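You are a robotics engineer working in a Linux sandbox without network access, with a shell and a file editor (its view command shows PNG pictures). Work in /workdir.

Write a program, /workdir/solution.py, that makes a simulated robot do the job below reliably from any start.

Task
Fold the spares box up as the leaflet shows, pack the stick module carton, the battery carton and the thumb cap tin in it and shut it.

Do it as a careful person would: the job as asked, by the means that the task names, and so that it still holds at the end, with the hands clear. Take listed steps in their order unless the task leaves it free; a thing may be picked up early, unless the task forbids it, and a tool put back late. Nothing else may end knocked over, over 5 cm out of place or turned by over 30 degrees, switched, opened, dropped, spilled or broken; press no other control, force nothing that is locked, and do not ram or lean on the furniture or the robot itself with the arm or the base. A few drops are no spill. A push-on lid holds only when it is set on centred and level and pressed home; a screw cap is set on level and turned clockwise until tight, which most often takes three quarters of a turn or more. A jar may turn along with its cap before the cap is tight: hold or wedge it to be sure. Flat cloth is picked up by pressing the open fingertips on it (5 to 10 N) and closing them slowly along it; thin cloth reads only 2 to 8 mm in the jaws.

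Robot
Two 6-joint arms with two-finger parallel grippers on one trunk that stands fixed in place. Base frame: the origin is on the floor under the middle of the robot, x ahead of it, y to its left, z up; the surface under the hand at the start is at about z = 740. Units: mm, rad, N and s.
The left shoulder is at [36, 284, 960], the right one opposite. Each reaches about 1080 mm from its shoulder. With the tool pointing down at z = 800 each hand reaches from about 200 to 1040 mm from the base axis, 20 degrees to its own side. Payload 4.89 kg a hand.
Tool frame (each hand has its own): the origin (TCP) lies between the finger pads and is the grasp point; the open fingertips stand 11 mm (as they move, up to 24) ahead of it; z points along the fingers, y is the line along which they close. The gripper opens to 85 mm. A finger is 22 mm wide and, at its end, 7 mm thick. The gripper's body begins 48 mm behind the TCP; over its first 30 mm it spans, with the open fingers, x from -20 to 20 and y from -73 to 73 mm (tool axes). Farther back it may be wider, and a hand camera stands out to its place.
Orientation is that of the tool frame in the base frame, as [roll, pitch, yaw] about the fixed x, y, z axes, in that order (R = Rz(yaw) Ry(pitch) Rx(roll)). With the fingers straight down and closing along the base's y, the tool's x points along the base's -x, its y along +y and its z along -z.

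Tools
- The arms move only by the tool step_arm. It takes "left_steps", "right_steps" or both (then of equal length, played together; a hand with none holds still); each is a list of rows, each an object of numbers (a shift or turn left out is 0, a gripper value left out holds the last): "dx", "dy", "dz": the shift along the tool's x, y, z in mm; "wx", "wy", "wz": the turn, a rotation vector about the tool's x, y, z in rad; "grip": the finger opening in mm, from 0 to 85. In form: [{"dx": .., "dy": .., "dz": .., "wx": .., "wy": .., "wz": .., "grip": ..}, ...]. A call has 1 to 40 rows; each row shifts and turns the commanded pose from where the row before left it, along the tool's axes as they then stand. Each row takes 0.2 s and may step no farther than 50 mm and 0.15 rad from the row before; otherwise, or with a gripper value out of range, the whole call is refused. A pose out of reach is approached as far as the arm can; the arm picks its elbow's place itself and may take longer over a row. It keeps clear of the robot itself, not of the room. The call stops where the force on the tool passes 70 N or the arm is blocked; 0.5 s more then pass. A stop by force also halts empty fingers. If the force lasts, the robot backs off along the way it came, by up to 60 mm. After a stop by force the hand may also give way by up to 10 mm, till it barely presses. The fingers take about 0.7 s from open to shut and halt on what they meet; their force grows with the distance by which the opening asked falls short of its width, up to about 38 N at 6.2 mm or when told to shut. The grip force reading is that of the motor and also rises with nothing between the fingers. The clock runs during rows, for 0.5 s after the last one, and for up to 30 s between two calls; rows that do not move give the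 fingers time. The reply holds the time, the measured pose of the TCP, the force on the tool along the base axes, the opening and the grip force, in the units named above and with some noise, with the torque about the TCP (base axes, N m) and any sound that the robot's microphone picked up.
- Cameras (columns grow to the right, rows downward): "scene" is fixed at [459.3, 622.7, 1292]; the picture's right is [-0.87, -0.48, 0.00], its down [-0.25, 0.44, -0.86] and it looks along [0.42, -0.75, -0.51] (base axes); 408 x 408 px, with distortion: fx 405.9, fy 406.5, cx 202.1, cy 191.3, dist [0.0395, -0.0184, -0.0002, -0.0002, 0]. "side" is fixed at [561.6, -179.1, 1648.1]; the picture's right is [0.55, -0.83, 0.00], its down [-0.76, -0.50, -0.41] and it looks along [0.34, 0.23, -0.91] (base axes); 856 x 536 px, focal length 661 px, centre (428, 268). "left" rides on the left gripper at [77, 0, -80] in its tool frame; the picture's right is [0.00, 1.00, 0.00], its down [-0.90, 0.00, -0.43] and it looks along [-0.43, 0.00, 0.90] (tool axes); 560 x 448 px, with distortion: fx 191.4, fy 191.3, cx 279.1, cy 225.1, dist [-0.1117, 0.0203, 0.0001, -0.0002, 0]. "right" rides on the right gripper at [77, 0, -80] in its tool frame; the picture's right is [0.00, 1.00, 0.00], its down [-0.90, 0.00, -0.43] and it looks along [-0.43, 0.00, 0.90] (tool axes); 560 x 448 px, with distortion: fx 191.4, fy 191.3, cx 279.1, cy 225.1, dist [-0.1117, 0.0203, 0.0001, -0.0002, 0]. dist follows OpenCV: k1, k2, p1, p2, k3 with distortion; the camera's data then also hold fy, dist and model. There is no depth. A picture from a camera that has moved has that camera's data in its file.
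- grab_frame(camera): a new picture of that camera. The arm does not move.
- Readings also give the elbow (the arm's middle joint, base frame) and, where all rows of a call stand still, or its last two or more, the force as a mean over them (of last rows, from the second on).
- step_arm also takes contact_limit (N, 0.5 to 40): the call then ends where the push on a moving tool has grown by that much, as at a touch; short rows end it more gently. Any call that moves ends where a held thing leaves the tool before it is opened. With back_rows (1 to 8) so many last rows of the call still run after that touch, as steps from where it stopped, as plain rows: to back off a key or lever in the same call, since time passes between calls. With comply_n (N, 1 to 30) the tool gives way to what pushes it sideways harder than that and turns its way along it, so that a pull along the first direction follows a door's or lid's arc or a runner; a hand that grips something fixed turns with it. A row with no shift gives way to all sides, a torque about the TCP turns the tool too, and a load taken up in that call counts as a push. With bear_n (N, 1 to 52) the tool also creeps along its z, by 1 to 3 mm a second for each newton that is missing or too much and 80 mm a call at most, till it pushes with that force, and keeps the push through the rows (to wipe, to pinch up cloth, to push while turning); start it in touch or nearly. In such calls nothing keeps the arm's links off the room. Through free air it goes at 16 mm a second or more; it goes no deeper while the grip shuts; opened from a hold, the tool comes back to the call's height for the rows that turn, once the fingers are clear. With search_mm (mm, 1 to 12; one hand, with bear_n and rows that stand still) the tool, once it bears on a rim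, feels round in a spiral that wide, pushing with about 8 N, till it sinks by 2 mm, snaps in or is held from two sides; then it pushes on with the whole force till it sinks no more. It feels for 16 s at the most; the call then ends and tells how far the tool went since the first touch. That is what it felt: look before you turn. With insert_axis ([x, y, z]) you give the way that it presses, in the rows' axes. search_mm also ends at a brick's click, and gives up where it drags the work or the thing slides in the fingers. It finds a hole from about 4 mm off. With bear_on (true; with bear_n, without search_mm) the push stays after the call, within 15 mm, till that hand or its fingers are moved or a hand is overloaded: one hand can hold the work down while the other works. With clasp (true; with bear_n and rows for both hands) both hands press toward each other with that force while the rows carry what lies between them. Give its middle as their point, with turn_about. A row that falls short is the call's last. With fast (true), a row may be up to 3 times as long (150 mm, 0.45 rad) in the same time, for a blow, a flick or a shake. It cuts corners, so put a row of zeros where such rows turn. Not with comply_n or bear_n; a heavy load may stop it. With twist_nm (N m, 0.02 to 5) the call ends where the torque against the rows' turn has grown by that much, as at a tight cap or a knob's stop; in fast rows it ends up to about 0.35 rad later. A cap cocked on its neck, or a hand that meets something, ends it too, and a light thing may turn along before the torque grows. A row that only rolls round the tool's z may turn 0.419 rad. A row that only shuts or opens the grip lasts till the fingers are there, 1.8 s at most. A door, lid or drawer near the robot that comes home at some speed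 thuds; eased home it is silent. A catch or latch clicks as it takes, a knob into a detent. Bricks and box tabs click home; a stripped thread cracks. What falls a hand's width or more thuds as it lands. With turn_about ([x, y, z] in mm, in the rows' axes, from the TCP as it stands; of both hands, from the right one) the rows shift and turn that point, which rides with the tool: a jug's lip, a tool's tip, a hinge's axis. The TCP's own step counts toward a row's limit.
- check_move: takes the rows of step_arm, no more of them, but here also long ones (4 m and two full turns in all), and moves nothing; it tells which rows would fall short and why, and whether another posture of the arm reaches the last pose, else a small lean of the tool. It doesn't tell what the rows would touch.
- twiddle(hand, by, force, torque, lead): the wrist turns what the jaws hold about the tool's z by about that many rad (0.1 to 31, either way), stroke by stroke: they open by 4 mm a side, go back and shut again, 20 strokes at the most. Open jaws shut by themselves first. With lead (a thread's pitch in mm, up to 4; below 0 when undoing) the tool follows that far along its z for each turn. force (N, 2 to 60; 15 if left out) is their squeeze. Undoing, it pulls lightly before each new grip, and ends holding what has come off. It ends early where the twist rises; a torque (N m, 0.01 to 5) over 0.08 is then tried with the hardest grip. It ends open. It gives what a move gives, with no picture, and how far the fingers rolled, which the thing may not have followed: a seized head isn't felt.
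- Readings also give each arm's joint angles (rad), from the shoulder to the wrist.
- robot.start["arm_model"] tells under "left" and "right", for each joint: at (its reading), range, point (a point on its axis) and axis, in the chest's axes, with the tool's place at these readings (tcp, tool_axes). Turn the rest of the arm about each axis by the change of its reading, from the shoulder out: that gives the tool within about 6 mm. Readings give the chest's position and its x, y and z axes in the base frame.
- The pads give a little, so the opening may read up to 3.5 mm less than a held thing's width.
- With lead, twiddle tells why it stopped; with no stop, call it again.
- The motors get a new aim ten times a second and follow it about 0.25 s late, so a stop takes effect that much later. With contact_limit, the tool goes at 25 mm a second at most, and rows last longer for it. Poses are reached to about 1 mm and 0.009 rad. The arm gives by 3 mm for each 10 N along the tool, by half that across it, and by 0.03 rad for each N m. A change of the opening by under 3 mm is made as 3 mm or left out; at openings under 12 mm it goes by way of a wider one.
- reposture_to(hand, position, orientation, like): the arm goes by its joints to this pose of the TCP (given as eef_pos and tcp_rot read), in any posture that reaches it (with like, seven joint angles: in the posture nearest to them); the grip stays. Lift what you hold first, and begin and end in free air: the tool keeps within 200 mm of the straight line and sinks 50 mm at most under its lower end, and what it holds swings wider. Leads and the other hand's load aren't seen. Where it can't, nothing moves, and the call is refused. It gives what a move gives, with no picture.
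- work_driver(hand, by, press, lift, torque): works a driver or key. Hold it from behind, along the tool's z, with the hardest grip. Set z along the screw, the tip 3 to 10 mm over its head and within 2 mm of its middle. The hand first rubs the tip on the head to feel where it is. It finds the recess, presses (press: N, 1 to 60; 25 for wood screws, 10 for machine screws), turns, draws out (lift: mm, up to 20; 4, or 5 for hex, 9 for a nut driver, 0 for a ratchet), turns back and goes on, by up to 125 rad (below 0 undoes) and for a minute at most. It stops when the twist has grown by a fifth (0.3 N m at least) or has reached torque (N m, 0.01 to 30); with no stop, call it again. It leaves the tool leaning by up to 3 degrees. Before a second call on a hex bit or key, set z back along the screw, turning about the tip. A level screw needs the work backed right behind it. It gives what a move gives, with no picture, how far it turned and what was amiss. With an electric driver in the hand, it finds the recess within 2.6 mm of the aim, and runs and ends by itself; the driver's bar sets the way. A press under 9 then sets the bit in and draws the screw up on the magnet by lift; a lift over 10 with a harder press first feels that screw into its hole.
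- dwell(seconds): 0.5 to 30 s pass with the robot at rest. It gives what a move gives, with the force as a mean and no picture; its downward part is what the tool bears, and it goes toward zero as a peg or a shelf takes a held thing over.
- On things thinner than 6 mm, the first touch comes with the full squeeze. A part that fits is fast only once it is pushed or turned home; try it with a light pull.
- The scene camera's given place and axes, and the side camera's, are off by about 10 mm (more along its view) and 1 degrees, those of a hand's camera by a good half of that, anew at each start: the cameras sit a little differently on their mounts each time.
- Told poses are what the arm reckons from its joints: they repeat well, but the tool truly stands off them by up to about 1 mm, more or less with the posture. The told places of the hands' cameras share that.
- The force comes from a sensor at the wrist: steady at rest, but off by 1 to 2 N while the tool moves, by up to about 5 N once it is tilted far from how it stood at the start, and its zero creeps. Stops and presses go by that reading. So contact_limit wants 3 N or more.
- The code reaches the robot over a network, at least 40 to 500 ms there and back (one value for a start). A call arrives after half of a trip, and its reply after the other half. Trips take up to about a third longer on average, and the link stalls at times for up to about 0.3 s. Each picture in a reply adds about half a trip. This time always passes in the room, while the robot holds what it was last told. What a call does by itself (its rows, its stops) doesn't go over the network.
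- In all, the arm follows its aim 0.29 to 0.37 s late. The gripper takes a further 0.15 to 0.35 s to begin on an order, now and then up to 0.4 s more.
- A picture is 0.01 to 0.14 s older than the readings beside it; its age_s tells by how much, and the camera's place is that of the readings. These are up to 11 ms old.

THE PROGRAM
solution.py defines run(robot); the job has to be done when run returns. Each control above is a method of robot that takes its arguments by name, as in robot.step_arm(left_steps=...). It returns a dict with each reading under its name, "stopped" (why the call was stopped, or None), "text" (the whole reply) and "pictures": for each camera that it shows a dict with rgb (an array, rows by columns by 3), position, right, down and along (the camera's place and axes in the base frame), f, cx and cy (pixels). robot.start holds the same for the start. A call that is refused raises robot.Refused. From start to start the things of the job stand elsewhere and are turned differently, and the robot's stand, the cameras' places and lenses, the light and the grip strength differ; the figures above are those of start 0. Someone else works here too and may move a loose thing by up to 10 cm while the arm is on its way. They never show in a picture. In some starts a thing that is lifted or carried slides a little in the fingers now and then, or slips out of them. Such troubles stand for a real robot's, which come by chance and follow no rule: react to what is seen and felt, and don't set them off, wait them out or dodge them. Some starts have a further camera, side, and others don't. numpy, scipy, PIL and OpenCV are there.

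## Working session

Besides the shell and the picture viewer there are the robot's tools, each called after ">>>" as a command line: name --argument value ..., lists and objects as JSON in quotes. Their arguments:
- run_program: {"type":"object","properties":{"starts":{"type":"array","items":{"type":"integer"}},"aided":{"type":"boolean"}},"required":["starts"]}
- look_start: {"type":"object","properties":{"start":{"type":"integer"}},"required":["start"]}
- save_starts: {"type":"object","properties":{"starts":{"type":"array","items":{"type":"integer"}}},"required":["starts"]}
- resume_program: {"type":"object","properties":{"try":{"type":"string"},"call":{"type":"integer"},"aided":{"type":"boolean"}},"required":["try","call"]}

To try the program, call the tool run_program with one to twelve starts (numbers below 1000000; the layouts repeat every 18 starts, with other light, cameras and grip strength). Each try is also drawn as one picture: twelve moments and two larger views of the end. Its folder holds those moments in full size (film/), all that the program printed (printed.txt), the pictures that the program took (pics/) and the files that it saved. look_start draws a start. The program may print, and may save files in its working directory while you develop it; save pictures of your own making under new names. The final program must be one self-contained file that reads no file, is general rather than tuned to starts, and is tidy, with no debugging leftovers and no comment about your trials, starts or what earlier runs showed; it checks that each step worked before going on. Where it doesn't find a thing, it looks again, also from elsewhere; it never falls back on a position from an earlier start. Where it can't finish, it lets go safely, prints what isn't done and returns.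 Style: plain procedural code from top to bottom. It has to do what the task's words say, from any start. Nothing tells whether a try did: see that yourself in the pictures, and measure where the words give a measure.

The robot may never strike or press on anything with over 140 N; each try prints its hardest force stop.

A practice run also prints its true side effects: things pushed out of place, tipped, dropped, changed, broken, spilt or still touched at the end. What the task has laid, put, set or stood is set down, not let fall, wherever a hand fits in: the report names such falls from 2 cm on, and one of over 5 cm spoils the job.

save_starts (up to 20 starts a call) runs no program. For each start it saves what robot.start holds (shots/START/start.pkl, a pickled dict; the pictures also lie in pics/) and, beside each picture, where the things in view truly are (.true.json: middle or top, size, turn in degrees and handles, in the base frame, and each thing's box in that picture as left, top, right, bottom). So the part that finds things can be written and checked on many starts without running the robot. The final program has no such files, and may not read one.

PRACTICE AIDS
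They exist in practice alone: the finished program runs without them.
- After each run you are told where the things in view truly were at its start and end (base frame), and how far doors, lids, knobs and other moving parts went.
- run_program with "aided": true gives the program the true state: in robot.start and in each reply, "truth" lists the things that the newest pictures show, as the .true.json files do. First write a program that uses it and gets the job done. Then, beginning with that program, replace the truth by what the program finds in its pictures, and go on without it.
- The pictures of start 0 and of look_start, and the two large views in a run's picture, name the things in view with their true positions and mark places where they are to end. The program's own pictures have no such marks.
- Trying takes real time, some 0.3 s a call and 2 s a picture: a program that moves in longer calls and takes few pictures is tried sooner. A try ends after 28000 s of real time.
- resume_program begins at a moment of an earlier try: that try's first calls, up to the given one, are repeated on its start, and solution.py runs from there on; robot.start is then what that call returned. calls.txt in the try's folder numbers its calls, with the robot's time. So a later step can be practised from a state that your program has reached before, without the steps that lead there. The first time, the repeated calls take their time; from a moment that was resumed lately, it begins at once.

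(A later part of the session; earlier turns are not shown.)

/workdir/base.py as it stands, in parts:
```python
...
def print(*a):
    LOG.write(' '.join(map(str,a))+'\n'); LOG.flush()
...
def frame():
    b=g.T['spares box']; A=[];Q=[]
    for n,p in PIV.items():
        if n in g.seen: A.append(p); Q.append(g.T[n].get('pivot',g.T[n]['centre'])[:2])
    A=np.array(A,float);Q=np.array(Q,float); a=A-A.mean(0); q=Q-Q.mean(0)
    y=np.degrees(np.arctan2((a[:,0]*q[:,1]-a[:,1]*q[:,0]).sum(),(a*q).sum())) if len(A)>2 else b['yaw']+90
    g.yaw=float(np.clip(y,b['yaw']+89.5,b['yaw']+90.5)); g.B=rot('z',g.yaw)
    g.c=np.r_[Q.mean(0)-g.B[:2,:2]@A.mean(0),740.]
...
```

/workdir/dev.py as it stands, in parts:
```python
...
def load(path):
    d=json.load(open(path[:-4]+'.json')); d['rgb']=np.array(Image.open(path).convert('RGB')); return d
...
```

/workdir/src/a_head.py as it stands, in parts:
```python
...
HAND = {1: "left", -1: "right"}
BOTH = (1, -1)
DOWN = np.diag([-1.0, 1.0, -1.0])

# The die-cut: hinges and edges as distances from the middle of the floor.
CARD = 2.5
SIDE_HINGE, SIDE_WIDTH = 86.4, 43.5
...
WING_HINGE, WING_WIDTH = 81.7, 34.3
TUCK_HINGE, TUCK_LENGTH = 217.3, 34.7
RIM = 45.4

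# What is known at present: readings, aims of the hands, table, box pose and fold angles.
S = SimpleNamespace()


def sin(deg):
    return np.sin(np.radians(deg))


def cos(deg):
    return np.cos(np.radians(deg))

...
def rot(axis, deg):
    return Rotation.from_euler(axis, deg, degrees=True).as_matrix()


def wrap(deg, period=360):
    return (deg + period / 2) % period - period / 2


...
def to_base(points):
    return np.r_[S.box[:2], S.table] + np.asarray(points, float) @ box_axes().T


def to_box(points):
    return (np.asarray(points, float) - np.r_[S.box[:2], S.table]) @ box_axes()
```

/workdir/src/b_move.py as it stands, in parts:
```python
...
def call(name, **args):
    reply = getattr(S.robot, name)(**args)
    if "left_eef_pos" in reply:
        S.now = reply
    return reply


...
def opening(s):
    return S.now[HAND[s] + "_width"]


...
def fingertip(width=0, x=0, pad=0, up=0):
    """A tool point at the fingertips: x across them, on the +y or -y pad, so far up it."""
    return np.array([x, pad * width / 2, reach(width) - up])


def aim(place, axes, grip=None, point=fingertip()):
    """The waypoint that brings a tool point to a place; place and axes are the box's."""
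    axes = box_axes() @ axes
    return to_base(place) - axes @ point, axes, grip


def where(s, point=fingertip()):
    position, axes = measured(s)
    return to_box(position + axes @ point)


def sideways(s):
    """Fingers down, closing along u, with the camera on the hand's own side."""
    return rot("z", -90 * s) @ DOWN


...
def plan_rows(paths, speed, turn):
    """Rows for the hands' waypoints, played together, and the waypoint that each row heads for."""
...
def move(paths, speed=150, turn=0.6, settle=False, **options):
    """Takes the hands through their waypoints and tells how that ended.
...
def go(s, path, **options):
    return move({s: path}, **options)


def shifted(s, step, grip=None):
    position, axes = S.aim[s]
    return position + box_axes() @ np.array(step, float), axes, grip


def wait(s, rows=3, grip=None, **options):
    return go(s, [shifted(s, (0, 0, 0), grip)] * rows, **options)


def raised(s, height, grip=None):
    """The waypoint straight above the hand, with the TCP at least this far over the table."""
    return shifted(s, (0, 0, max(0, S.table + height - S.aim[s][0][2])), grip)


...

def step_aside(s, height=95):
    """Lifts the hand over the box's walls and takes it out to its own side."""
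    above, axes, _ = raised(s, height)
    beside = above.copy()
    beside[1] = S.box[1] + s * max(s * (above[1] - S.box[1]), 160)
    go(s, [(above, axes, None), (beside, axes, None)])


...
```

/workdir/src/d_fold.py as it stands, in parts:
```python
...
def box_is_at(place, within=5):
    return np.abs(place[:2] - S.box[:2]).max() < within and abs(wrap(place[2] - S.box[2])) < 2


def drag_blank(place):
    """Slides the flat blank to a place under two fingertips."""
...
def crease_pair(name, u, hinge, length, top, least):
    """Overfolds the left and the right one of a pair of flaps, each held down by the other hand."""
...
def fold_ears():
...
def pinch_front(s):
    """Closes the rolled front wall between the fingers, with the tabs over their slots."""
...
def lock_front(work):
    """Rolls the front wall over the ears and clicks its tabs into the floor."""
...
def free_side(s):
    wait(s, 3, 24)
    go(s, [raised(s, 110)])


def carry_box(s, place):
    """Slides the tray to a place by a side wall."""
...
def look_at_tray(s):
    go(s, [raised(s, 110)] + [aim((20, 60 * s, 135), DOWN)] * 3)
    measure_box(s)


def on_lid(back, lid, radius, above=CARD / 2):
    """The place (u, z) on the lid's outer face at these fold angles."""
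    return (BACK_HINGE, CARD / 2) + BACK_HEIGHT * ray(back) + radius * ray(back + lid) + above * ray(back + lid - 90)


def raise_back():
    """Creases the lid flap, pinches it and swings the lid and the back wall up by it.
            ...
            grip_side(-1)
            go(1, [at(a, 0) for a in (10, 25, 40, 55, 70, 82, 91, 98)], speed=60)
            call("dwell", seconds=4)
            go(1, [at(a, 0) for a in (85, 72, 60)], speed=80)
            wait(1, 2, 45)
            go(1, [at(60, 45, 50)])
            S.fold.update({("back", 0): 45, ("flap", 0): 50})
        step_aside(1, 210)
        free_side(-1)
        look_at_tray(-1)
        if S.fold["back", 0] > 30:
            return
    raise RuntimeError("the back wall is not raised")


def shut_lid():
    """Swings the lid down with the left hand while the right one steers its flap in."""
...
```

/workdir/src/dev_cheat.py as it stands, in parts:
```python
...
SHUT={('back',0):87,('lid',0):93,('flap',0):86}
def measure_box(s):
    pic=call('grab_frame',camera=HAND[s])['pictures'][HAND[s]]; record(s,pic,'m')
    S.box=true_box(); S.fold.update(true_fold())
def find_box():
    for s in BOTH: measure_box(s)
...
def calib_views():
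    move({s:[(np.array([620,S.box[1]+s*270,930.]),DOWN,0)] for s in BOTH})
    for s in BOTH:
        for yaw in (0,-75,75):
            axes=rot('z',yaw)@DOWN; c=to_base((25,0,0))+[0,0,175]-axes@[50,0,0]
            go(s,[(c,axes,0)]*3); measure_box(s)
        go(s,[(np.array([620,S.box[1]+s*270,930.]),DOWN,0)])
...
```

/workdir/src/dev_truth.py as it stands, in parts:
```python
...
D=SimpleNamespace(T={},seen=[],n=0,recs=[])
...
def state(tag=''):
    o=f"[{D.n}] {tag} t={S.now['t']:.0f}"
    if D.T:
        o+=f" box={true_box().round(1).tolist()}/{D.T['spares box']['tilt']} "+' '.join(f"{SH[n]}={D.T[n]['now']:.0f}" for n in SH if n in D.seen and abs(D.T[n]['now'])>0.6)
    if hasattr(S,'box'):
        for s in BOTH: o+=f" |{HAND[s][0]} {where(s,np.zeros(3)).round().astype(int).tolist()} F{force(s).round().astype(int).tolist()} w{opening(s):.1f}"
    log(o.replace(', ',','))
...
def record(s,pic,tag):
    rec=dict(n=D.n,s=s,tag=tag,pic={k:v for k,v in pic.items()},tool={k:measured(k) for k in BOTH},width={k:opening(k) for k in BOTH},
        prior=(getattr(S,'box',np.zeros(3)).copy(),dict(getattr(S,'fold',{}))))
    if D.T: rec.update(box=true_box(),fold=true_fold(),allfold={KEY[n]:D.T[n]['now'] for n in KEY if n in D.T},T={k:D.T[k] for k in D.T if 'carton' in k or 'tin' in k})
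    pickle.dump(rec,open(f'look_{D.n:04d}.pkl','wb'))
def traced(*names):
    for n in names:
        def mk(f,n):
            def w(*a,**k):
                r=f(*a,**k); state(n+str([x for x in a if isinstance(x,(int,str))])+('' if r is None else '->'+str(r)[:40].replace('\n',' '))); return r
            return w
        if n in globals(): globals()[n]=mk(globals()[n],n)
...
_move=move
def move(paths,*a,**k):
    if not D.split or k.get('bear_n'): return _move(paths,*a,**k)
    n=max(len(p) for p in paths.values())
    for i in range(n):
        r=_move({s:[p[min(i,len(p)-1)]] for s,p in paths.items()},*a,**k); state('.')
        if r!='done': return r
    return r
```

```bash
cd /workdir && python3 - <<'E'
p='src/a_head.py'; s=open(p).read()
s=s.replace('''RIM = 45.4
''','''RIM = 45.4
LOCKED = {("front", 0): 89.5, ("top", 0): 92, ("inner", 0): 87}
ROLLED = {("front", 0): 51, ("top", 0): 42, ("inner", 0): 63}
SHUT = {("back", 0): 87, ("lid", 0): 93, ("flap", 0): 86}

# The things to pack: length, width and height, and the place (u, v) of each in the box.
ITEMS = {
    "stick module carton": SimpleNamespace(size=(50, 42, 20), round=False, slot=(7, 50)),
    "battery carton": SimpleNamespace(size=(56, 36, 18), round=False, slot=(7, 3)),
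    "thumb cap tin": SimpleNamespace(size=(48, 48, 20), round=True, slot=(7, -47)),
}
''')
s=s.replace('''DOWN = np.diag([-1.0, 1.0, -1.0])
''','''DOWN = np.diag([-1.0, 1.0, -1.0])
SHOULDER = np.array([36.0, 284.0])
LENS = np.array([77.0, 0.0, -80.0])
''')
open(p,'w').write(s)
p='src/b_move.py'; s=open(p).read()
s=s.replace('''def shifted(s, step, grip=None):''','''def reaches(s, waypoint):
    rows, _ = plan_rows({s: [waypoint]}, 500, 2)
    return "fall short" not in call("check_move", **{HAND[s] + "_steps": rows[s]})["text"]


def shifted(s, step, grip=None):''')
s=s.replace('''def step_aside(s, height=95):''','''def step_aside(s, height=95, distance=160):''').replace("max(s * (above[1] - S.box[1]), 160)","max(s * (above[1] - S.box[1]), distance)")
open(p,'w').write(s)
p='src/dev_cheat.py'; s=open(p).read()
s=s[s.index("def measure_box"):s.index("traced(")]
s+='''def see_items(s,names):
    pic=call('grab_frame',camera=HAND[s])['pictures'][HAND[s]]; record(s,pic,'i'); seen=[n for n in names if n in D.seen]
    for n in seen: t=D.T[n]; S.item[n]=np.array([*t['centre'][:2],t['yaw']])
    return seen
traced('measure_box','roll_front','pinch_front','press_tabs_home','brace','slide_box','shut_lid','lift_flap','grip_side','pick','set_down')
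def run(robot):
    start(robot); S.item={}
    move({s:[(np.array([720,30+s*140,970.]),DOWN,0)]*3 for s in BOTH}); find_box(); calib_views()
    work=np.array([635,20 if S.box[1]<150 else 120,0.])
    drag_blank(work); make_room()
    crease_pair('side',0,SIDE_HINGE,SIDE_WIDTH,143,78)
    fold_ears(); lock_front(work); carry_box(-1,work); make_room()
    crease_pair('wing',172,WING_HINGE,WING_WIDTH,143,84)
    raise_back()
    for name in ITEMS: pack(name)
    turn_and_shut(np.array([712,work[1]-10,90.])); state('end')
'''
open(p,'w').write(s)
p='src/d_fold.py'; s=open(p).read()
s=s.replace('''        free_side(-1)
        look_at_tray(-1)
        if S.fold["back", 0] > 30:''','''        free_side(-1)
        look_at_lid(-1)
        if S.fold["back", 0] > 25:''')
s=s.replace('''def on_lid(back''','''def look_at_lid(s):
    go(s, [raised(s, 110), aim((0, 130 * s, 265), DOWN, None, LENS)]
       + [aim((45, 110 * s, 265), rot("y", -12) @ DOWN, None, LENS)] * 3)
    measure_box(s)


def on_lid(back''')
s+='''def turn_and_shut(place):
    """Turns the box side-on to the robot, so that the arms work from its front and back, and shuts it."""
    step_aside(1, 210, 280)
    go(1, [(np.r_[place[:2] + (30, 280), S.table + 210], DOWN, 0)])
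    for _ in range(4):
        if not box_is_at(place, 15):
            carry_box(-1, place)
        shut_lid()
        go(-1, [raised(-1, 110)] + [aim((-170, 0, 150), rot("y", -25) @ DOWN, None, LENS)] * 3)
        measure_box(-1)
        if S.fold["back", 0] > 80 and abs(S.fold["back", 0] + S.fold["lid", 0] - 180) < 4:
            return
    raise RuntimeError("the lid does not stay shut")


'''
open(p,'w').write(s)
E
cat > src/e_pack.py <<'E'
# ---------------------------------------------------------------- packing

def item_place(name):
    """The middle of an item's underside, in the box's frame."""
    u, v, _ = to_box(np.r_[S.item[name][:2], 0])
    return np.array([u, v, CARD if abs(u) < 62 and abs(v) < 87 else 0])


def hand_for(name):
    return 1 if item_place(name)[1] > 0 else -1


def find_items(names):
    """Looks for items from both sides of the box, and from other places while one is missing."""
    missing = set(names)
    for u, v, height, lean in ((60, 170, 280, 25), (150, 230, 300, 15), (-20, 130, 300, 0), (110, 120, 330, 35)):
        for s in BOTH:
            step_aside(s, 150)
        move({s: [aim((u, v * s, height), rot("y", -lean) @ DOWN, 0, LENS)] * 3 for s in BOTH})
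        for s in BOTH:
            missing -= set(see_items(s, sorted(missing)))
        if not missing:
            return
    raise RuntimeError("the " + " and the ".join(sorted(missing)) + " could not be found")


def grasp_at(s, name, lean):
    """The tool's axes and the span between the fingers for taking an item with this lean."""
    x, y, yaw = S.item[name]
    length, width, _ = ITEMS[name].size
    bearing = np.degrees(np.arctan2(y - s * SHOULDER[1], x - SHOULDER[0]))
    if ITEMS[name].round:
        turn, span = bearing if lean else S.box[2] - 90 * s, length
    elif not lean:
        turn, span = wrap(yaw - 90 + 55 * s, 180) - 55 * s, length
    elif abs(wrap(yaw - 90 - bearing, 180)) < 50:
        turn, span = bearing + wrap(yaw - 90 - bearing, 180), length
    else:
        turn, span = bearing + wrap(yaw - bearing, 180), width
    return rot("z", turn - S.box[2]) @ rot("y", -lean) @ DOWN, span


def least_lean(s, name):
    """The smallest lean of the tool at which the arm reaches an item with something to spare."""
    for lean, spare in ((0, 20), (15, 15), (25, 8), (32, 3), (40, 0)):
        if reaches(s, aim(item_place(name) + (spare, 0, 8), grasp_at(s, name, lean)[0])):
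            return lean
    raise RuntimeError(f"the {name} is out of reach")


def via_lane(s, goal, height):
    """Waypoints to a goal by way of the lane beside the box, with the TCP at this height there."""
    above, axes, _ = raised(s, height)
    start, end = to_box(above), to_box(goal[0])
    lane = s * max(s * start[1], s * end[1], 175)
    return [(above, axes, None), (to_base((min(start[0], 250), lane, start[2])), axes, None),
            (to_base((min(end[0], 250), lane, max(end[2], height))), goal[1], goal[2]), goal]


def pick(name):
    """Takes an item, looking at it again just before; returns the grasp."""
    for _ in range(6):
        s = hand_for(name)
        step_aside(-s, 110, 230)
        lean, expected = least_lean(s, name), item_place(name)

        def at(back):
            axes, span = grasp_at(s, name, lean)
            room = 12 if expected[2] else 24
            return aim(item_place(name) + (0, 0, 8) - back * axes[:, 2], axes, span + room, fingertip(span))

        go(s, via_lane(s, at(85), 120) + [at(85)] * 2)
        if not see_items(s, [name]):
            find_items([name])
            continue
        if np.linalg.norm(item_place(name) - expected) > 12:
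            continue
        axes, span = grasp_at(s, name, lean)
        go(s, [at(60), at(28), at(28)], speed=80)
        if go(s, [at(0)], contact_limit=7) == "done":
            wait(s, 4, span - 8)
            if -5 < opening(s) - span < 3:
                S.carried = name
                grasp = SimpleNamespace(hand=s, axes=axes, lean=lean, span=span, point=fingertip(span))
                if go(s, [shifted(s, (0, 0, 28))] * 2, speed=60) == "done" and holds(grasp):
                    return grasp
                S.carried = None
        wait(s, 3, span + 20)
        go(s, [raised(s, 100)])
        see_items(s, [name])
    raise RuntimeError(f"the {name} could not be picked up")


def holds(grasp):
    return opening(grasp.hand) > grasp.span - 5


def set_down(grasp, u, v, floor, axes):
    """Lowers the held item until it touches, and lets go if that is about where the floor is."""
    s = grasp.hand
    go(s, [aim((u, v, floor + 17), axes, None, grasp.point)], speed=45, contact_limit=6)
    go(s, [aim((u, v, floor - 2), axes, None, grasp.point)], speed=10, contact_limit=3.5)
    landed = where(s, grasp.point)[2] < floor + 18
    if landed:
        S.carried = None
        wait(s, 3, grasp.span + 12)
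        go(s, [shifted(s, -60 * axes[:, 2])], speed=80)
    return landed


def free_spot(s, name):
    """A place beside the box that is clear of the other items and of the folding."""
    others = [item_place(other) for other in S.item if other != name]
    spots = [np.array([u, 190 * s, 0]) for u in (200, 170, 225, 140, 110, 80)]
    return max(spots, key=lambda spot: min([90] + [np.linalg.norm(spot - other) for other in others]))


def park(name, grasp):
    """Sets the held item down beside the box, where an upright hand can take it."""
    s = grasp.hand
    u, v, _ = free_spot(s, name)
    goal = aim((u, v, 36), grasp.axes, None, grasp.point)
    if go(s, via_lane(s, goal, goal[0][2] - S.table), speed=100) == "done" and holds(grasp):
        set_down(grasp, u, v, 0, grasp.axes)
        S.item[name][:2] = to_base((u, v, 0))[:2]
    S.carried = None
    go(s, [raised(s, 110, grasp.span + 20)])
    if not see_items(s, [name]):
        find_items([name])


def make_room():
    """Moves the items that lie in the way of the folding, or far off, to the side of the box."""
    find_items(ITEMS)
    for name in ITEMS:
        for attempt in range(4):
            u, v, _ = item_place(name)
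            if (u > 300 or abs(v) > 165) and least_lean(hand_for(name), name) == 0:
                break
            if attempt == 3:
                raise RuntimeError(f"the {name} could not be moved beside the box")
            park(name, pick(name))
    for s in BOTH:
        step_aside(s, 120, 175)
    move({s: [aim((40, 175 * s, 120), DOWN)] for s in BOTH})


def is_packed(name):
    return np.abs(item_place(name)[:2] - ITEMS[name].slot).max() < 7


def pack(name):
    """Puts an item in its place in the box and looks whether it lies there."""
    u, v = ITEMS[name].slot
    for _ in range(5):
        grasp = pick(name)
        s = grasp.hand
        if grasp.lean:
            park(name, grasp)
            continue

        def at(across, height):
            return aim((u, across, height + 8), sideways(s), None, grasp.point)

        if item_place(name)[2]:
            path = [raised(s, 85)]
        else:
            path = via_lane(s, at(175 * s, 28), 54) + [at(135 * s, 28), at(128 * s, 58)]
        if go(s, path + [at(v, 58)] * 3, speed=100) == "done":
            measure_box(s)
            if go(s, [at(v, 55)] * 2, speed=40) == "done" and holds(grasp):
                if set_down(grasp, u, v, CARD, sideways(s)):
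                    S.item[name] = np.r_[to_base((u, v, 0))[:2], S.box[2]]
                else:
                    go(s, [at(v, 70), at(175 * s, 70)], speed=80)
                    grasp.axes = sideways(s)
                    park(name, grasp)
        S.carried = None
        go(s, [raised(s, 110, grasp.span + 12), at(v, 95), at(v, 95)])
        if not see_items(s, [name]):
            find_items([name])
        if is_packed(name):
            return
    raise RuntimeError(f"the {name} is not in its place in the box")


E
./mk a_head b_move d_fold e_pack dev_truth dev_cheat
```

```text
(no output)
```

>>> run_program --starts '[11,14,3]' --aided true

```text
start 11: the program crashed; ended at 575 s after 268 calls; force stops 0; side effects: none; picture: runs/051_start11/film.png
truly, at the start (base frame, mm): spares box middle [782.0, -45.0, 741.0], turned -81.0 degrees; stick module carton middle [826.0, 170.0, 750.0], turned -69.0 degrees; spares box inside top [784.0, -45.0, 743.0], turned -81.0 degrees; battery carton middle [1000.0, 131.0, 749.0], turned -81.0 degrees; thumb cap tin middle [938.0, -192.0, 750.0], turned -94.0 degrees; spares box right front ear middle [714.0, -164.0, 741.0], turned to -0.0 degrees (shut 90.0, open 0.0); spares box right side middle [799.0, -152.0, 741.0], turned to 0.0 degrees (shut 90.0, open 0.0); spares box inner wall middle [651.0, -65.0, 741.0], turned to 0.0 degrees (shut 90.0, open 0.0); spares box wall top middle [675.0, -61.0, 741.0], turned to -0.0 degrees (shut 90.0, open 0.0); spares box front wall middle [700.0, -57.0, 741.0], turned to -0.0 degrees (shut 90.0, open 0.0); polishing cloth middle [883.0, -466.0, 762.0], its own corners [[820.0, -409.0, 746.0], [797.0, -496.0, 743.0], [939.0, -435.0,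 745.0], [926.0, -403.0, 748.0]], 26% lying open; blue lead middle [808.0, 414.0, 742.0]; spares box right back ear middle [880.0, -139.0, 741.0], turned to 0.0 degrees (shut 90.0, open 0.0); blue video plug middle [917.0, 369.0, 746.0], turned -90.0 degrees; blue video plug middle [917.0, 461.0, 746.0], turned -90.0 degrees; spares box back wall middle [865.0, -32.0, 741.0], turned to -0.0 degrees (shut 90.0, open 0.0)
truly, at the end (base frame, mm): spares box middle [634.0, 19.0, 742.0], turned -90.0 degrees; stick module carton middle [832.0, 213.0, 750.0], turned -69.0 degrees; spares box inside top [636.0, 19.0, 743.0], turned -90.0 degrees; battery carton middle [663.0, 225.0, 749.0], turned -80.0 degrees; thumb cap tin middle [938.0, -192.0, 750.0], turned -94.0 degrees; spares box left front ear middle [575.0, 81.0, 766.0], turned to 88.1 degrees (shut 90.0, open 0.0); spares box right back ear middle [694.0, -45.0, 765.0], turned to 87.5 degrees (shut 90.0, open 0.0); spares box right side middle [635.0, -69.0, 763.0], turned to 84.4 degrees (shut 90.0, open 0.0); spares box left side middle [634.0, 108.0, 763.0], turned to 83.8 degrees (shut 90.0, open 0.0); spares box right front ear middle [576.0, -43.0, 766.0], turned to 89.5 degrees (shut 90.0, open 0.0); spares box inner wall middle [552.0, 19.0, 795.0], turned to 61.0 degrees (shut 90.0, open 0.0); spares box wall top middle [541.0, 19.0, 775.0], turned to 21.1 degrees (shut 90.0, open 0.0); spares box back wall middle [718.0, 20.0, 742.0], turned to -0.1 degrees (shut 90.0, open 0.0); spares box front wall middle [557.0, 19.0, 757.0], turned to 45.1 degrees (shut 90.0, open 0.0); spares box left back ear middle [693.0, 84.0, 765.0], turned to 87.7 degrees (shut 90.0, open 0.0); spares box right lid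 wing middle [799.0, -78.0, 742.0], turned to 0.0 degrees (shut 90.0, open 0.0)
truly, parts that move: spares box right front ear turns from 90 (shut) to 0 (open) degrees: -0 at the start, -27.9 to 154 on the way, 89.5 at the end; spares box right side turns from 90 (shut) to 0 (open) degrees: 0 at the start, 0 to 146.4 on the way, 84.4 at the end; spares box inner wall turns from 90 (shut) to 0 (open) degrees: 0 at the start, 0 to 116.7 on the way, 61 at the end; spares box wall top turns from 90 (shut) to 0 (open) degrees: -0 at the start, -0 to 76.8 on the way, 21.1 at the end; spares box front wall turns from 90 (shut) to 0 (open) degrees: -0 at the start, -1.8 to 90.8 on the way, 45.1 at the end; spares box right back ear turns from 90 (shut) to 0 (open) degrees: 0 at the start, -27.9 to 150.9 on the way, 87.5 at the end; spares box back wall turns from 90 (shut) to 0 (open) degrees: -0 at the start, -0.1 to 1 on the way, -0.1 at the end; spares box left side turns from 90 (shut) to 0 (open) degrees: 0 at the start, -0.2 to 146.2 on the way, 83.8 at the end
Traceback (most recent call last):
  File "solution.py", line 965, in run
    fold_ears(); lock_front(work); carry_box(-1,work); make_room()
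                 ~~~~~~~~~~^^^^^^
  File "solution.py", line 528, in lock_front
    raise RuntimeError("the front wall's tabs are not locked")
RuntimeError: the front wall's tabs are not locked

start 14: the program ran to its end; ended at 939 s after 389 calls; force stops 0; side effects: none; picture: runs/051_start14/film.png
truly, at the start (base frame, mm): spares box middle [744.0, 28.0, 741.0], turned -109.0 degrees; stick module carton middle [880.0, 191.0, 750.0], turned -109.0 degrees; spares box inside top [745.0, 28.0, 743.0], turned -109.0 degrees; battery carton middle [1019.0, 151.0, 749.0], turned -121.0 degrees; thumb cap tin middle [1021.0, -101.0, 750.0], turned -91.0 degrees; spares box left front ear middle [698.0, 158.0, 741.0], turned to -0.0 degrees (shut 90.0, open 0.0); blue lead middle [808.0, 414.0, 742.0]; spares box left side middle [779.0, 131.0, 741.0], turned to 0.0 degrees (shut 90.0, open 0.0); blue video plug middle [917.0, 369.0, 746.0], turned -90.0 degrees; spares box wall top middle [641.0, 64.0, 741.0], turned to -0.0 degrees (shut 90.0, open 0.0); spares box inner wall middle [618.0, 72.0, 741.0], turned to -0.0 degrees (shut 90.0, open 0.0); spares box left back ear middle [857.0, 103.0, 741.0], turned to 0.0 degrees (shut 90.0, open 0.0); spares box front wall middle [665.0, 56.0, 741.0], turned to -0.0 degrees (shut 90.0, open 0.0); blue video plug middle [917.0, 461.0, 746.0], turned -90.0 degrees; spares box right front ear middle [628.0, -46.0, 741.0], turned to -0.0 degrees (shut 90.0, open 0.0); spares box right side middle [708.0, -74.0, 741.0], turned to 0.0 degrees (shut 90.0, open 0.0)
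truly, at the end (base frame, mm): spares box middle [713.0, 10.0, 741.0], turned 0.0 degrees; stick module carton middle [665.0, 16.0, 753.0], turned -90.0 degrees; spares box inside top [713.0, 11.0, 743.0], turned 0.0 degrees; battery carton middle [711.0, 16.0, 752.0], turned -89.0 degrees; thumb cap tin middle [760.0, 16.0, 753.0], turned -5.0 degrees; spares box wall top middle [713.0, -49.0, 784.0], turned to 92.6 degrees (shut 90.0, open 0.0); spares box lid flap middle [713.0, -41.0, 766.0], turned to 85.8 degrees (shut 90.0, open 0.0); spares box front wall middle [713.0, -52.0, 763.0], turned to 89.3 degrees (shut 90.0, open 0.0); spares box inner wall middle [713.0, -45.0, 763.0], turned to 86.5 degrees (shut 90.0, open 0.0); spares box lid middle [713.0, 17.0, 784.0], turned to 93.6 degrees (shut 90.0, open 0.0); spares box left front ear middle [654.0, -49.0, 763.0], turned to 89.5 degrees (shut 90.0, open 0.0); spares box right front ear middle [773.0, -49.0, 763.0], turned to 89.5 degrees (shut 90.0, open 0.0); spares box left lid wing middle [632.0, 14.0, 768.0], turned to 92.2 degrees (shut 90.0, open 0.0); spares box right lid wing middle [795.0, 15.0, 768.0], turned to 91.1 degrees (shut 90.0, open 0.0); spares box left side middle [627.0, 9.0, 763.0], turned to 89.5 degrees (shut 90.0, open 0.0); spares box right side middle [800.0, 10.0, 763.0], turned to 89.9 degrees (shut 90.0, open 0.0)
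truly, parts that move: spares box left front ear turns from 90 (shut) to 0 (open) degrees: -0 at the start, -27.9 to 153.4 on the way, 89.5 at the end; spares box left side turns from 90 (shut) to 0 (open) degrees: 0 at the start, 0 to 146.6 on the way, 89.5 at the end; spares box wall top turns from 90 (shut) to 0 (open) degrees: -0 at the start, -0 to 95.2 on the way, 92.6 at the end; spares box inner wall turns from 90 (shut) to 0 (open) degrees: -0 at the start, -0 to 112.5 on the way, 86.5 at the end; spares box left back ear turns from 90 (shut) to 0 (open) degrees: 0 at the start, -27.9 to 150.5 on the way, 89.3 at the end; spares box front wall turns from 90 (shut) to 0 (open) degrees: -0 at the start, -1.8 to 90.8 on the way, 89.3 at the end; spares box right front ear turns from 90 (shut) to 0 (open) degrees: -0 at the start, -27.9 to 153.9 on the way, 89.5 at the end; spares box right side turns from 90 (shut) to 0 (open) degrees: 0 at the start, -0.1 to 146.5 on the way, 89.9 at the end

start 3: the program ran to its end; ended at 831 s after 358 calls; force stops 0; side effects: none; picture: runs/051_start3/film.png
truly, at the start (base frame, mm): spares box middle [789.0, 7.0, 741.0], turned -98.0 degrees; stick module carton middle [833.0, 188.0, 750.0], turned -65.0 degrees; spares box inside top [791.0, 7.0, 743.0], turned -98.0 degrees; battery carton middle [960.0, 176.0, 749.0], turned -92.0 degrees; thumb cap tin middle [866.0, -169.0, 750.0], turned -83.0 degrees; spares box right front ear middle [691.0, -89.0, 741.0], turned to -0.0 degrees (shut 90.0, open 0.0); spares box right side middle [775.0, -100.0, 741.0], turned to 0.0 degrees (shut 90.0, open 0.0); polishing cloth middle [883.0, -466.0, 762.0], its own corners [[820.0, -409.0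, 746.0], [797.0, -496.0, 743.0], [939.0, -435.0, 745.0], [926.0, -403.0, 748.0]], 26% lying open; blue lead middle [808.0, 414.0, 742.0]; spares box right back ear middle [857.0, -111.0, 741.0], turned to 0.0 degrees (shut 90.0, open 0.0); spares box left front ear middle [719.0, 125.0, 741.0], turned to -0.0 degrees (shut 90.0, open 0.0); spares box front wall middle [707.0, 18.0, 741.0], turned to -0.0 degrees (shut 90.0, open 0.0); spares box wall top middle [682.0, 21.0, 741.0], turned to -0.0 degrees (shut 90.0, open 0.0); spares box inner wall middle [658.0, 25.0, 741.0], turned to 0.0 degrees (shut 90.0, open 0.0); blue video plug middle [917.0, 369.0, 746.0], turned -90.0 degrees; spares box right lid wing middle [939.0, -111.0, 741.0], turned to 0.0 degrees (shut 90.0, open 0.0)
truly, at the end (base frame, mm): spares box middle [713.0, 12.0, 741.0], turned 0.0 degrees; stick module carton middle [664.0, 18.0, 753.0], turned -90.0 degrees; spares box inside top [713.0, 13.0, 743.0], turned 0.0 degrees; battery carton middle [710.0, 18.0, 752.0], turned -90.0 degrees; thumb cap tin middle [760.0, 19.0, 753.0], turned 8.0 degrees; spares box wall top middle [713.0, -47.0, 784.0], turned to 91.4 degrees (shut 90.0, open 0.0); spares box lid flap middle [713.0, -39.0, 767.0], turned to 86.4 degrees (shut 90.0, open 0.0); spares box front wall middle [713.0, -50.0, 763.0], turned to 89.3 degrees (shut 90.0, open 0.0); spares box inner wall middle [713.0, -43.0, 763.0], turned to 87.7 degrees (shut 90.0, open 0.0); spares box lid middle [713.0, 19.0, 784.0], turned to 93.0 degrees (shut 90.0, open 0.0); spares box left front ear middle [653.0, -47.0, 763.0], turned to 89.5 degrees (shut 90.0, open 0.0); spares box right front ear middle [773.0, -47.0, 763.0], turned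 to 89.5 degrees (shut 90.0, open 0.0); spares box left lid wing middle [631.0, 16.0, 769.0], turned to 90.4 degrees (shut 90.0, open 0.0); spares box right lid wing middle [795.0, 16.0, 769.0], turned to 90.6 degrees (shut 90.0, open 0.0); spares box left side middle [626.0, 11.0, 763.0], turned to 89.3 degrees (shut 90.0, open 0.0); spares box right side middle [799.0, 12.0, 763.0], turned to 89.7 degrees (shut 90.0, open 0.0)
truly, parts that move: spares box right front ear turns from 90 (shut) to 0 (open) degrees: -0 at the start, -27.9 to 154.3 on the way, 89.5 at the end; spares box right side turns from 90 (shut) to 0 (open) degrees: 0 at the start, -0.1 to 146.6 on the way, 89.7 at the end; spares box right back ear turns from 90 (shut) to 0 (open) degrees: 0 at the start, -27.9 to 151.8 on the way, 89.3 at the end; spares box left front ear turns from 90 (shut) to 0 (open) degrees: -0 at the start, -29.3 to 156.1 on the way, 89.5 at the end; spares box front wall turns from 90 (shut) to 0 (open) degrees: -0 at the start, -1.8 to 90.8 on the way, 89.3 at the end; spares box wall top turns from 90 (shut) to 0 (open) degrees: -0 at the start, -0 to 92.1 on the way, 91.4 at the end; spares box inner wall turns from 90 (shut) to 0 (open) degrees: 0 at the start, 0 to 112.2 on the way, 87.7 at the end; spares box right lid wing turns from 90 (shut) to 0 (open) degrees: 0 at the start, 0 to 162.1 on the way, 90.6 at the end
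```

```bash
cd /workdir; ls -d runs/* | tail -3; for r in $(ls -d runs/* | tail -3); do echo == $r; tail -3 $r/printed.txt | cut -c1-250; grep -c . $r/log.txt; grep '>' $r/log.txt | grep -v 'lift_flap\|left the tool' | sed 's/ |l .*//; s/[LR][fb]e=[0-9]* //g' | cut -c1-170; done
```

```text
runs/051_start11
runs/051_start14
runs/051_start3
== runs/051_start11
  File "solution.py", line 528, in lock_front
    raise RuntimeError("the front wall's tabs are not locked")
RuntimeError: the front wall's tabs are not locked
54
   [5] > left hand out of reach, approached as far as the arm can: row 12 (row 12: joint 3 at its end (1 is at the shoulder); short by 17.0 mm and 0.0 rad)
[52] pick['stick module carton']->namespace(hand=1,axes=array([[-0.938210 t=86 box=[634.2,19.9,0.9]/0 Rbe=1
[57] set_down[0]->True t=95 box=[634.2,19.9,0.9]/0 Rbe=1
[73] pick['battery carton']->namespace(hand=1,axes=array([[-0.896935 t=110 box=[634.0,19.8,0.8]/0 Rbe=1
[78] set_down[0]->True t=121 box=[634.3,19.9,0.9]/0 Lbe=1
[195] pinch_front[1]->False t=395 box=[633.8,19.6,0.6]/0 Ls=92 Rs=92 fw=74 wt=13 iw=111 bw=1
[224] pinch_front[1]->False t=468 box=[635.6,19.8,0.2]/0 Ls=92 Rs=92 fw=73 wt=13 iw=111
[253] pinch_front[1]->False t=544 box=[636.6,19.6,-0.4]/0 Ls=92 Rs=92 fw=68 wt=17 iw=106 bw=1
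== runs/051_start14
66
[49] pick['battery carton']->namespace(hand=1,axes=array([[-0.783423 t=96 box=[637.0,20.3,-0.5]/0 
[54] set_down[0]->True t=109 box=[637.3,20.5,-0.9]/0 
[81] pick['thumb cap tin']->namespace(hand=-1,axes=array([[-0.87809 t=147 box=[637.3,20.5,-0.9]/0 
[86] set_down[0]->True t=159 box=[637.3,20.5,-0.9]/0 
[201] pinch_front[1]->True t=482 box=[636.4,20.8,-1.0]/0 Ls=89 Rs=92 fw=90 wt=68 iw=112
   [209] > heard: click, click
[214] press_tabs_home[-1]->True t=515 box=[684.2,20.6,-0.6]/0 Ls=90 Rs=91 fw=89 wt=95 iw=85
[318] pick['stick module carton']->namespace(hand=1,axes=array([[-0.945800 t=761 box=[632.1,20.3,-0.0]/0 Ls=90 Rs=90 bw=33 lid=13 Lw=93 Rw=91 tk=48
[325] set_down[7,50]->True t=779 box=[632.3,20.1,0.1]/0 Ls=90 fw=89 wt=93 iw=86 bw=33 lid=13 Lw=93
[335] pick['battery carton']->namespace(hand=1,axes=array([[-0.865290 t=798 box=[632.0,20.2,-0.0]/0 Ls=90 bw=33 lid=13 Lw=93 Rw=91 tk=48
[342] set_down[7,3]->True t=816 box=[632.2,20.2,-0.0]/0 Ls=90 Rs=90 fw=89 wt=93 iw=86 bw=33 lid=13
[352] pick['thumb cap tin']->namespace(hand=-1,axes=array([[-0.,-1. t=837 box=[632.1,20.3,-0.0]/0 Ls=90 Rs=90 wt=93 bw=33 lid=13 Lw=93 Rw=91 tk=48
[359] set_down[7,-47]->True t=854 box=[632.3,20.1,-0.1]/0 Rs=90 fw=89 wt=93 iw=86 bw=33 lid=13 Rw=91
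== runs/051_start3
66
   [12] > right hand out of reach, approached as far as the arm can: row 13 (row 13: joint 3 at its end (1 is at the shoulder); short by 6.0 mm and 0.0 rad)
[47] pick['battery carton']->namespace(hand=1,axes=array([[-0.965697 t=89 box=[634.6,20.0,-1.0]/0 Rbe=1
[52] set_down[0]->True t=101 box=[634.6,20.2,-0.9]/0 Lbe=1
[168] pinch_front[1]->True t=399 box=[634.6,20.6,-1.5]/0 Ls=88 Rs=92 fw=90 wt=68 iw=112
   [176] > heard: click, click
[181] press_tabs_home[-1]->True t=431 box=[685.4,19.4,-0.4]/0 Ls=89 Rs=90 fw=89 wt=92 iw=87
[287] pick['stick module carton']->namespace(hand=1,axes=array([[-0.906673 t=664 box=[633.1,19.7,0.0]/0 Ls=89 Rs=90 bw=33 lid=13 Lw=92 Rw=91 tk=49
[294] set_down[7,50]->True t=681 box=[633.0,19.9,-0.0]/0 Ls=89 fw=89 wt=92 iw=88 bw=33 lid=13 Lw=92
[304] pick['battery carton']->namespace(hand=1,axes=array([[-0.999396 t=699 box=[633.1,19.8,0.1]/0 Ls=89 wt=92 iw=88 bw=33 lid=13 Lw=92 Rw=91 tk=49
[311] set_down[7,3]->True t=716 box=[633.0,19.8,0.0]/0 Ls=89 Rs=90 fw=89 wt=92 iw=88 bw=33 lid=13
[321] pick['thumb cap tin']->namespace(hand=-1,axes=array([[-0.,-1. t=735 box=[633.1,19.7,0.0]/0 Ls=89 Rs=90 wt=92 bw=33 lid=13 Lw=92 Rw=91 tk=49
[328] set_down[7,-47]->True t=752 box=[633.0,19.8,0.0]/0 Rs=90 fw=89 wt=92 iw=88 bw=33 lid=13 Rw=91
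```

```bash
cd /workdir; grep -h "roll_front\|brace" runs/051*/log.txt | cut -c1-250; sed -n '/pick..batt/,/lift_flap/p' runs/051_start11/log.txt | cut -c1-200; sed -n 176,196p runs/051_start11/calls.txt | tr '\n' ';'; python3 - <<'E'
import pickle,glob
for f in sorted(glob.glob('/workdir/runs/051_start11/look*.pkl')):
    r=pickle.load(open(f,'rb'))
    if r['tag']=='i' or r['n']>80: print(r['n'],r['tag'],r['T']['battery carton']['centre'][:2],end='; ')
E
```

```text
[178] brace[-1] t=337 box=[633.0,19.8,0.8]/0 Ls=80 Rs=92 Lfe=90 Rfe=90 Lbe=88 Rbe=88 fw=-2 |l [4,51,27] F[3,1,34] w0.0 |r [17,-47,14] F[-8,0,48] w84.8
[190] roll_front[1] t=373 box=[633.2,19.8,0.8]/0 Ls=84 Rs=92 Lfe=88 Rfe=90 Lbe=88 Rbe=88 fw=51 wt=41 iw=58 |l [-27,22,98] F[0,2,0] w0.0 |r [16,-47,13] F[-8,-1,52] w86.4
[217] brace[-1] t=444 box=[635.8,20.2,-0.0]/0 Ls=84 Rs=92 Lfe=90 Rfe=90 Lbe=88 Rbe=88 fw=47 wt=26 iw=60 |l [3,50,27] F[3,3,34] w0.0 |r [17,-47,14] F[-6,1,48] w84.5
[246] brace[-1] t=519 box=[635.6,19.8,0.2]/0 Ls=84 Rs=92 Lfe=90 Rfe=90 Lbe=88 Rbe=88 fw=47 wt=22 iw=62 |l [3,51,27] F[0,1,35] w0.0 |r [17,-47,14] F[-5,-1,48] w84.8
[184] brace[-1] t=416 box=[635.6,20.6,-0.5]/0 Ls=80 Rs=92 Lfe=90 Rfe=90 Lbe=88 Rbe=88 fw=-2 |l [5,51,28] F[1,-1,35] w0.0 |r [18,-48,15] F[-6,-1,50] w82.9
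[196] roll_front[1] t=458 box=[635.8,20.6,-0.6]/0 Ls=85 Rs=92 Lfe=88 Rfe=90 Lbe=88 Rbe=88 fw=51 wt=42 iw=60 |l [-27,22,98] F[0,-2,-2] w0.0 |r [18,-48,15] F[-7,-3,52] w83.2
[150] brace[-1] t=336 box=[634.2,20.8,-1.4]/0 Ls=80 Rs=92 Lfe=91 Rfe=90 Lbe=88 Rbe=88 fw=-2 |l [5,51,28] F[1,-1,34] w0.0 |r [17,-48,15] F[-4,1,49] w82.0
[162] roll_front[1] t=375 box=[633.8,20.6,-1.3]/0 Ls=85 Rs=92 Lfe=88 Rfe=90 Lbe=88 Rbe=88 fw=51 wt=43 iw=59 |l [-27,22,98] F[0,0,-1] w0.0 |r [17,-48,15] F[-3,-1,54] w82.4
[73] pick['battery carton']->namespace(hand=1,axes=array([[-0.896935 t=110 box=[634.0,19.8,0.8]/0 Lbe=1 Rbe=1 |l [358,106,54] F[1,0,1] w56.0 |r [162,-232,240] F[1,-1,0] w0.0
[78] set_down[0]->True t=121 box=[634.3,19.9,0.9]/0 Lfe=1 Lbe=1 |l [76,186,80] F[1,0,2] w68.0 |r [162,-232,240] F[1,-1,0] w0.0
[89] measure_box[1] t=136 box=[634.2,19.8,0.8]/0 Lbe=1 Rbe=1 |l [54,75,148] F[0,1,-1] w76.0 |r [4,-55,28] F[0,0,37] w0.0
[99] lift_flap[1]->(np.float64(0.6702336456318747),np.floa t=151 box=[634.2,19.4,0.6]/0 Ls=16 Lfe=1 Lbe=1 Rbe=1 |l [-1,94,37] F[0,0,0] w84.8 |r [4,-56,28] F[-1,-3,37] w0.0
176 332.2 s step_arm;177 334.6 s step_arm;178 337.2 s step_arm;179 339.6 s step_arm;180 341.6 s step_arm;181 347.6 s step_arm;182 353.1 s step_arm;183 355.5 s step_arm;184 357.9 s step_arm;185 359.8 s step_arm;186 361.8 s step_arm;187 363.1 s step_arm;188 369.7 s dwell;189 371.1 s step_arm;190 372.6 s step_arm;191 378.4 s step_arm;192 380.6 s step_arm;193 385.8 s step_arm;194 393.1 s step_arm;195 394.9 s step_arm;196 397.5 s step_arm;34 i [1000.0, 131.0]; 35 i [1000.0, 131.0]; 39 i [1000.0, 131.0]; 44 i [1000.0, 131.0]; 48 i [1000.0, 131.0]; 59 i [1000.0, 131.0]; 69 i [1000.0, 131.0]; 80 i [742.0, 212.0]; 89 m [742.0, 212.0]; 106 m [742.0, 212.0]; 113 m [742.0, 212.0]; 129 m [742.0, 212.0]; 136 m [742.0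, 212.0]; 144 m [742.0, 212.0]; 152 m [663.0, 225.0]; 159 m [663.0, 225.0]; 167 m [663.0, 225.0]; 175 m [663.0, 225.0]; 203 m [663.0, 225.0]; 210 m [663.0, 225.0]; 214 m [663.0, 225.0]; 232 m [663.0, 225.0]; 239 m [663.0, 225.0]; 243 m [663.0, 225.0]; 261 m [663.0, 225.0]; 268 m [663.0, 225.0]; 
```

```bash
cd /workdir && cat > src/dev_r.py <<'E'
def run(robot):
    start(robot); S.box=np.array([633.0,19.8,0.8]); D.split=True
    pinch_front(1)
E
python3 - <<'E'
p='src/dev_truth.py'; s=open(p).read()
s=s.replace("        r=_move({s:[p[min(i,len(p)-1)]] for s,p in paths.items()},*a,**k); state('.')","        if i and all(np.allclose(p[min(i,len(p)-1)][0],p[min(i-1,len(p)-1)][0]) for p in paths.values()): continue\n        r=_move({s:[p[min(i,len(p)-1)]]*3 for s,p in paths.items()},*a,**k); state('.')")
open(p,'w').write(s)
E
./mk a_head b_move d_fold e_pack dev_truth dev_cheat dev_r
```

```text
(no output)
```

>>> resume_program --try "051_start11" --call 190 --aided true

```text
start 11: the program ran to its end; ended at 407 s after 21 calls; force stops 0; side effects: packing bench is still touched; spares box is still touched; spares box front is still touched; spares box inner is still touched; spares box right side is still touched; picture: runs/052_start11/film.png
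truly, at the start (base frame, mm): spares box middle [782.0, -45.0, 741.0], turned -81.0 degrees; stick module carton middle [826.0, 170.0, 750.0], turned -69.0 degrees; spares box inside top [784.0, -45.0, 743.0], turned -81.0 degrees; battery carton middle [1000.0, 131.0, 749.0], turned -81.0 degrees; thumb cap tin middle [938.0, -192.0, 750.0], turned -94.0 degrees; spares box right front ear middle [714.0, -164.0, 741.0], turned to -0.0 degrees (shut 90.0, open 0.0); spares box right side middle [799.0, -152.0, 741.0], turned to 0.0 degrees (shut 90.0, open 0.0); spares box inner wall middle [651.0, -65.0, 741.0], turned to 0.0 degrees (shut 90.0, open 0.0); spares box wall top middle [675.0, -61.0, 741.0], turned to -0.0 degrees (shut 90.0, open 0.0); spares box front wall middle [700.0, -57.0, 741.0], turned to -0.0 degrees (shut 90.0, open 0.0); polishing cloth middle [883.0, -466.0, 762.0], its own corners [[820.0, -409.0, 746.0], [797.0, -496.0, 743.0], [939.0, -435.0, 745.0], [926.0, -403.0, 748.0]], 26% lying open; blue lead middle [808.0, 414.0, 742.0]; spares box right back ear middle [880.0, -139.0, 741.0], turned to 0.0 degrees (shut 90.0, open 0.0); blue video plug middle [917.0, 369.0, 746.0], turned -90.0 degrees; blue video plug middle [917.0, 461.0, 746.0], turned -90.0 degrees; spares box back wall middle [865.0, -32.0, 741.0], turned to -0.0 degrees (shut 90.0, open 0.0)
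truly, at the end (base frame, mm): spares box middle [634.0, 20.0, 741.0], turned -90.0 degrees; stick module carton middle [832.0, 213.0, 750.0], turned -69.0 degrees; spares box inside top [636.0, 20.0, 743.0], turned -90.0 degrees; battery carton middle [663.0, 225.0, 749.0], turned -80.0 degrees; thumb cap tin middle [938.0, -192.0, 750.0], turned -94.0 degrees; spares box left front ear middle [575.0, 79.0, 764.0], turned to 89.6 degrees (shut 90.0, open 0.0); spares box right side middle [635.0, -66.0, 763.0], turned to 92.0 degrees (shut 90.0, open 0.0); spares box wall top middle [576.0, 19.0, 786.0], turned to 69.4 degrees (shut 90.0, open 0.0); spares box inner wall middle [579.0, 19.0, 765.0], turned to 110.6 degrees (shut 90.0, open 0.0); spares box right back ear middle [694.0, -41.0, 762.0], turned to 87.7 degrees (shut 90.0, open 0.0); spares box front wall middle [572.0, 19.0, 763.0], turned to 90.0 degrees (shut 90.0, open 0.0); spares box left side middle [633.0, 107.0, 763.0], turned to 88.1 degrees (shut 90.0, open 0.0); spares box right front ear middle [576.0, -39.0, 762.0], turned to 89.6 degrees (shut 90.0, open 0.0); spares box back wall middle [717.0, 20.0, 742.0], turned to 0.1 degrees (shut 90.0, open 0.0); spares box left back ear middle [693.0, 83.0, 764.0], turned to 87.9 degrees (shut 90.0, open 0.0); spares box lid middle [795.0, 21.0, 742.0], turned to -0.2 degrees (shut 90.0, open 0.0)
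truly, parts that move: spares box right front ear turns from 90 (shut) to 0 (open) degrees: -0 at the start, -27.9 to 154 on the way, 89.6 at the end; spares box right side turns from 90 (shut) to 0 (open) degrees: 0 at the start, 0 to 146.4 on the way, 92 at the end; spares box inner wall turns from 90 (shut) to 0 (open) degrees: 0 at the start, 0 to 110.6 on the way, 110.6 at the end; spares box wall top turns from 90 (shut) to 0 (open) degrees: -0 at the start, -0 to 76.8 on the way, 69.4 at the end; spares box front wall turns from 90 (shut) to 0 (open) degrees: -0 at the start, -1.8 to 90.8 on the way, 90 at the end; spares box right back ear turns from 90 (shut) to 0 (open) degrees: 0 at the start, -27.9 to 150.9 on the way, 87.7 at the end; spares box back wall turns from 90 (shut) to 0 (open) degrees: -0 at the start, -0 to 0.2 on the way, 0.1 at the end; spares box left side turns from 90 (shut) to 0 (open) degrees: 0 at the start, -0.2 to 146.2 on the way, 88.1 at the end
```

```bash
cd /workdir && ./L | sed 's/ |r .*//; s/box=//; s/[LR]be=[0-9]* //g; s/ t=[0-9]*//' | cut -c1-200
```

```text
[1] . [633.2,19.8,0.8]/0 Ls=84 Rs=92 Lfe=88 Rfe=90 fw=51 wt=41 iw=58 |l [-26,21,110] F[0,1,0] w72.3
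[2] . [633.4,19.8,1.0]/0 Ls=84 Rs=92 Lfe=88 Rfe=90 fw=51 wt=41 iw=58 |l [-130,90,134] F[0,1,0] w72.3
[3] . [633.4,19.8,1.0]/0 Ls=84 Rs=92 Lfe=88 Rfe=90 fw=51 wt=41 iw=58 |l [-105,45,90] F[1,1,3] w72.3
[4] . [633.4,19.8,1.0]/0 Ls=84 Rs=92 Lfe=88 Rfe=90 fw=51 wt=41 iw=58 |l [-64,45,44] F[2,0,3] w72.3
[5] . [633.4,19.8,1.0]/0 Ls=84 Rs=92 Lfe=88 Rfe=90 fw=57 wt=41 iw=58 |l [-57,45,49] F[-1,2,2] w72.8
[6] . [633.8,19.8,0.8]/0 Ls=84 Rs=92 Lfe=88 Rfe=90 fw=67 wt=41 iw=58 |l [-56,45,52] F[-1,0,1] w73.3
[7] . [633.8,19.6,0.6]/0 Ls=84 Rs=92 Lfe=88 Rfe=90 fw=79 wt=41 iw=58 |l [-56,45,53] F[-3,2,2] w69.1
[8] . [633.8,19.6,0.6]/0 Ls=84 Rs=92 Lfe=88 Rfe=90 fw=80 wt=41 iw=58 |l [-59,45,51] F[-2,0,4] w62.1
[9] . [634.0,19.6,0.5]/0 Ls=84 Rs=92 Lfe=88 Rfe=90 fw=79 wt=41 iw=58 |l [-60,45,48] F[-2,1,2] w55.7
[10] . [634.0,19.6,0.5]/0 Ls=84 Rs=92 Lfe=88 Rfe=90 fw=81 wt=42 iw=58 |l [-59,45,47] F[-2,1,3] w50.4
   [11] > stopped in row 3 (left hand): the held thing left the tool; the commanded pose is now the measured one
[12] . [634.2,19.6,0.4]/0 Ls=84 Rs=92 Lfe=88 Rfe=90 fw=82 wt=44 iw=61 |l [-59,45,46] F[-1,2,2] w47.2
[12] . [634.2,19.6,0.4]/0 Ls=84 Rs=92 Lfe=88 Rfe=90 fw=82 wt=44 iw=61 |l [-59,45,46] F[-1,2,2] w47.2
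[13] . [634.4,19.8,0.2]/0 Ls=84 Rs=92 Lfe=88 Rfe=90 fw=82 wt=49 iw=67 |l [-58,45,44] F[0,1,2] w42.9
   [14] > stopped in row 4 (left hand): the held thing left the tool; the commanded pose is now the measured one
[15] . [634.4,19.8,0.2]/0 Ls=85 Rs=92 Lfe=89 Rfe=90 fw=85 wt=53 iw=73 |l [-57,45,43] F[1,0,3] w37.1
[15] . [634.4,19.8,0.2]/0 Ls=85 Rs=92 Lfe=89 Rfe=90 fw=85 wt=53 iw=73 |l [-57,45,43] F[1,0,3] w37.1
[16] . [634.4,19.8,0.2]/0 Ls=86 Rs=92 Lfe=89 Rfe=90 fw=87 wt=57 iw=83 |l [-57,45,41] F[2,1,2] w29.6
[17] . [634.4,19.8,0.2]/0 Ls=86 Rs=92 Lfe=89 Rfe=90 fw=88 wt=59 iw=96 |l [-56,45,40] F[3,0,2] w22.1
   [18] > stopped in row 3 (left hand): the held thing left the tool; the commanded pose is now the measured one
[19] . [634.4,19.6,0.4]/0 Ls=87 Rs=92 Lfe=89 Rfe=90 fw=89 wt=64 iw=102 |l [-57,45,39] F[3,0,1] w16.8
[19] . [634.4,19.6,0.4]/0 Ls=87 Rs=92 Lfe=89 Rfe=90 fw=89 wt=64 iw=102 |l [-57,45,39] F[3,0,1] w16.8
[20] . [634.0,19.6,0.5]/0 Ls=88 Rs=92 Lfe=90 Rfe=90 fw=90 wt=67 iw=108 |l [-57,45,38] F[4,0,-1] w12.5
[21] . [634.0,19.6,0.5]/0 Ls=88 Rs=92 Lfe=90 Rfe=90 fw=90 wt=69 iw=111 |l [-58,45,37] F[3,1,5] w9.1
[21] pinch_front[1]->True [634.0,19.6,0.5]/0 Ls=88 Rs=92 Lfe=90 Rfe=90 fw=90 wt=69 iw=111 |l [-58,45,37] F[3,1,5] w9.1
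```

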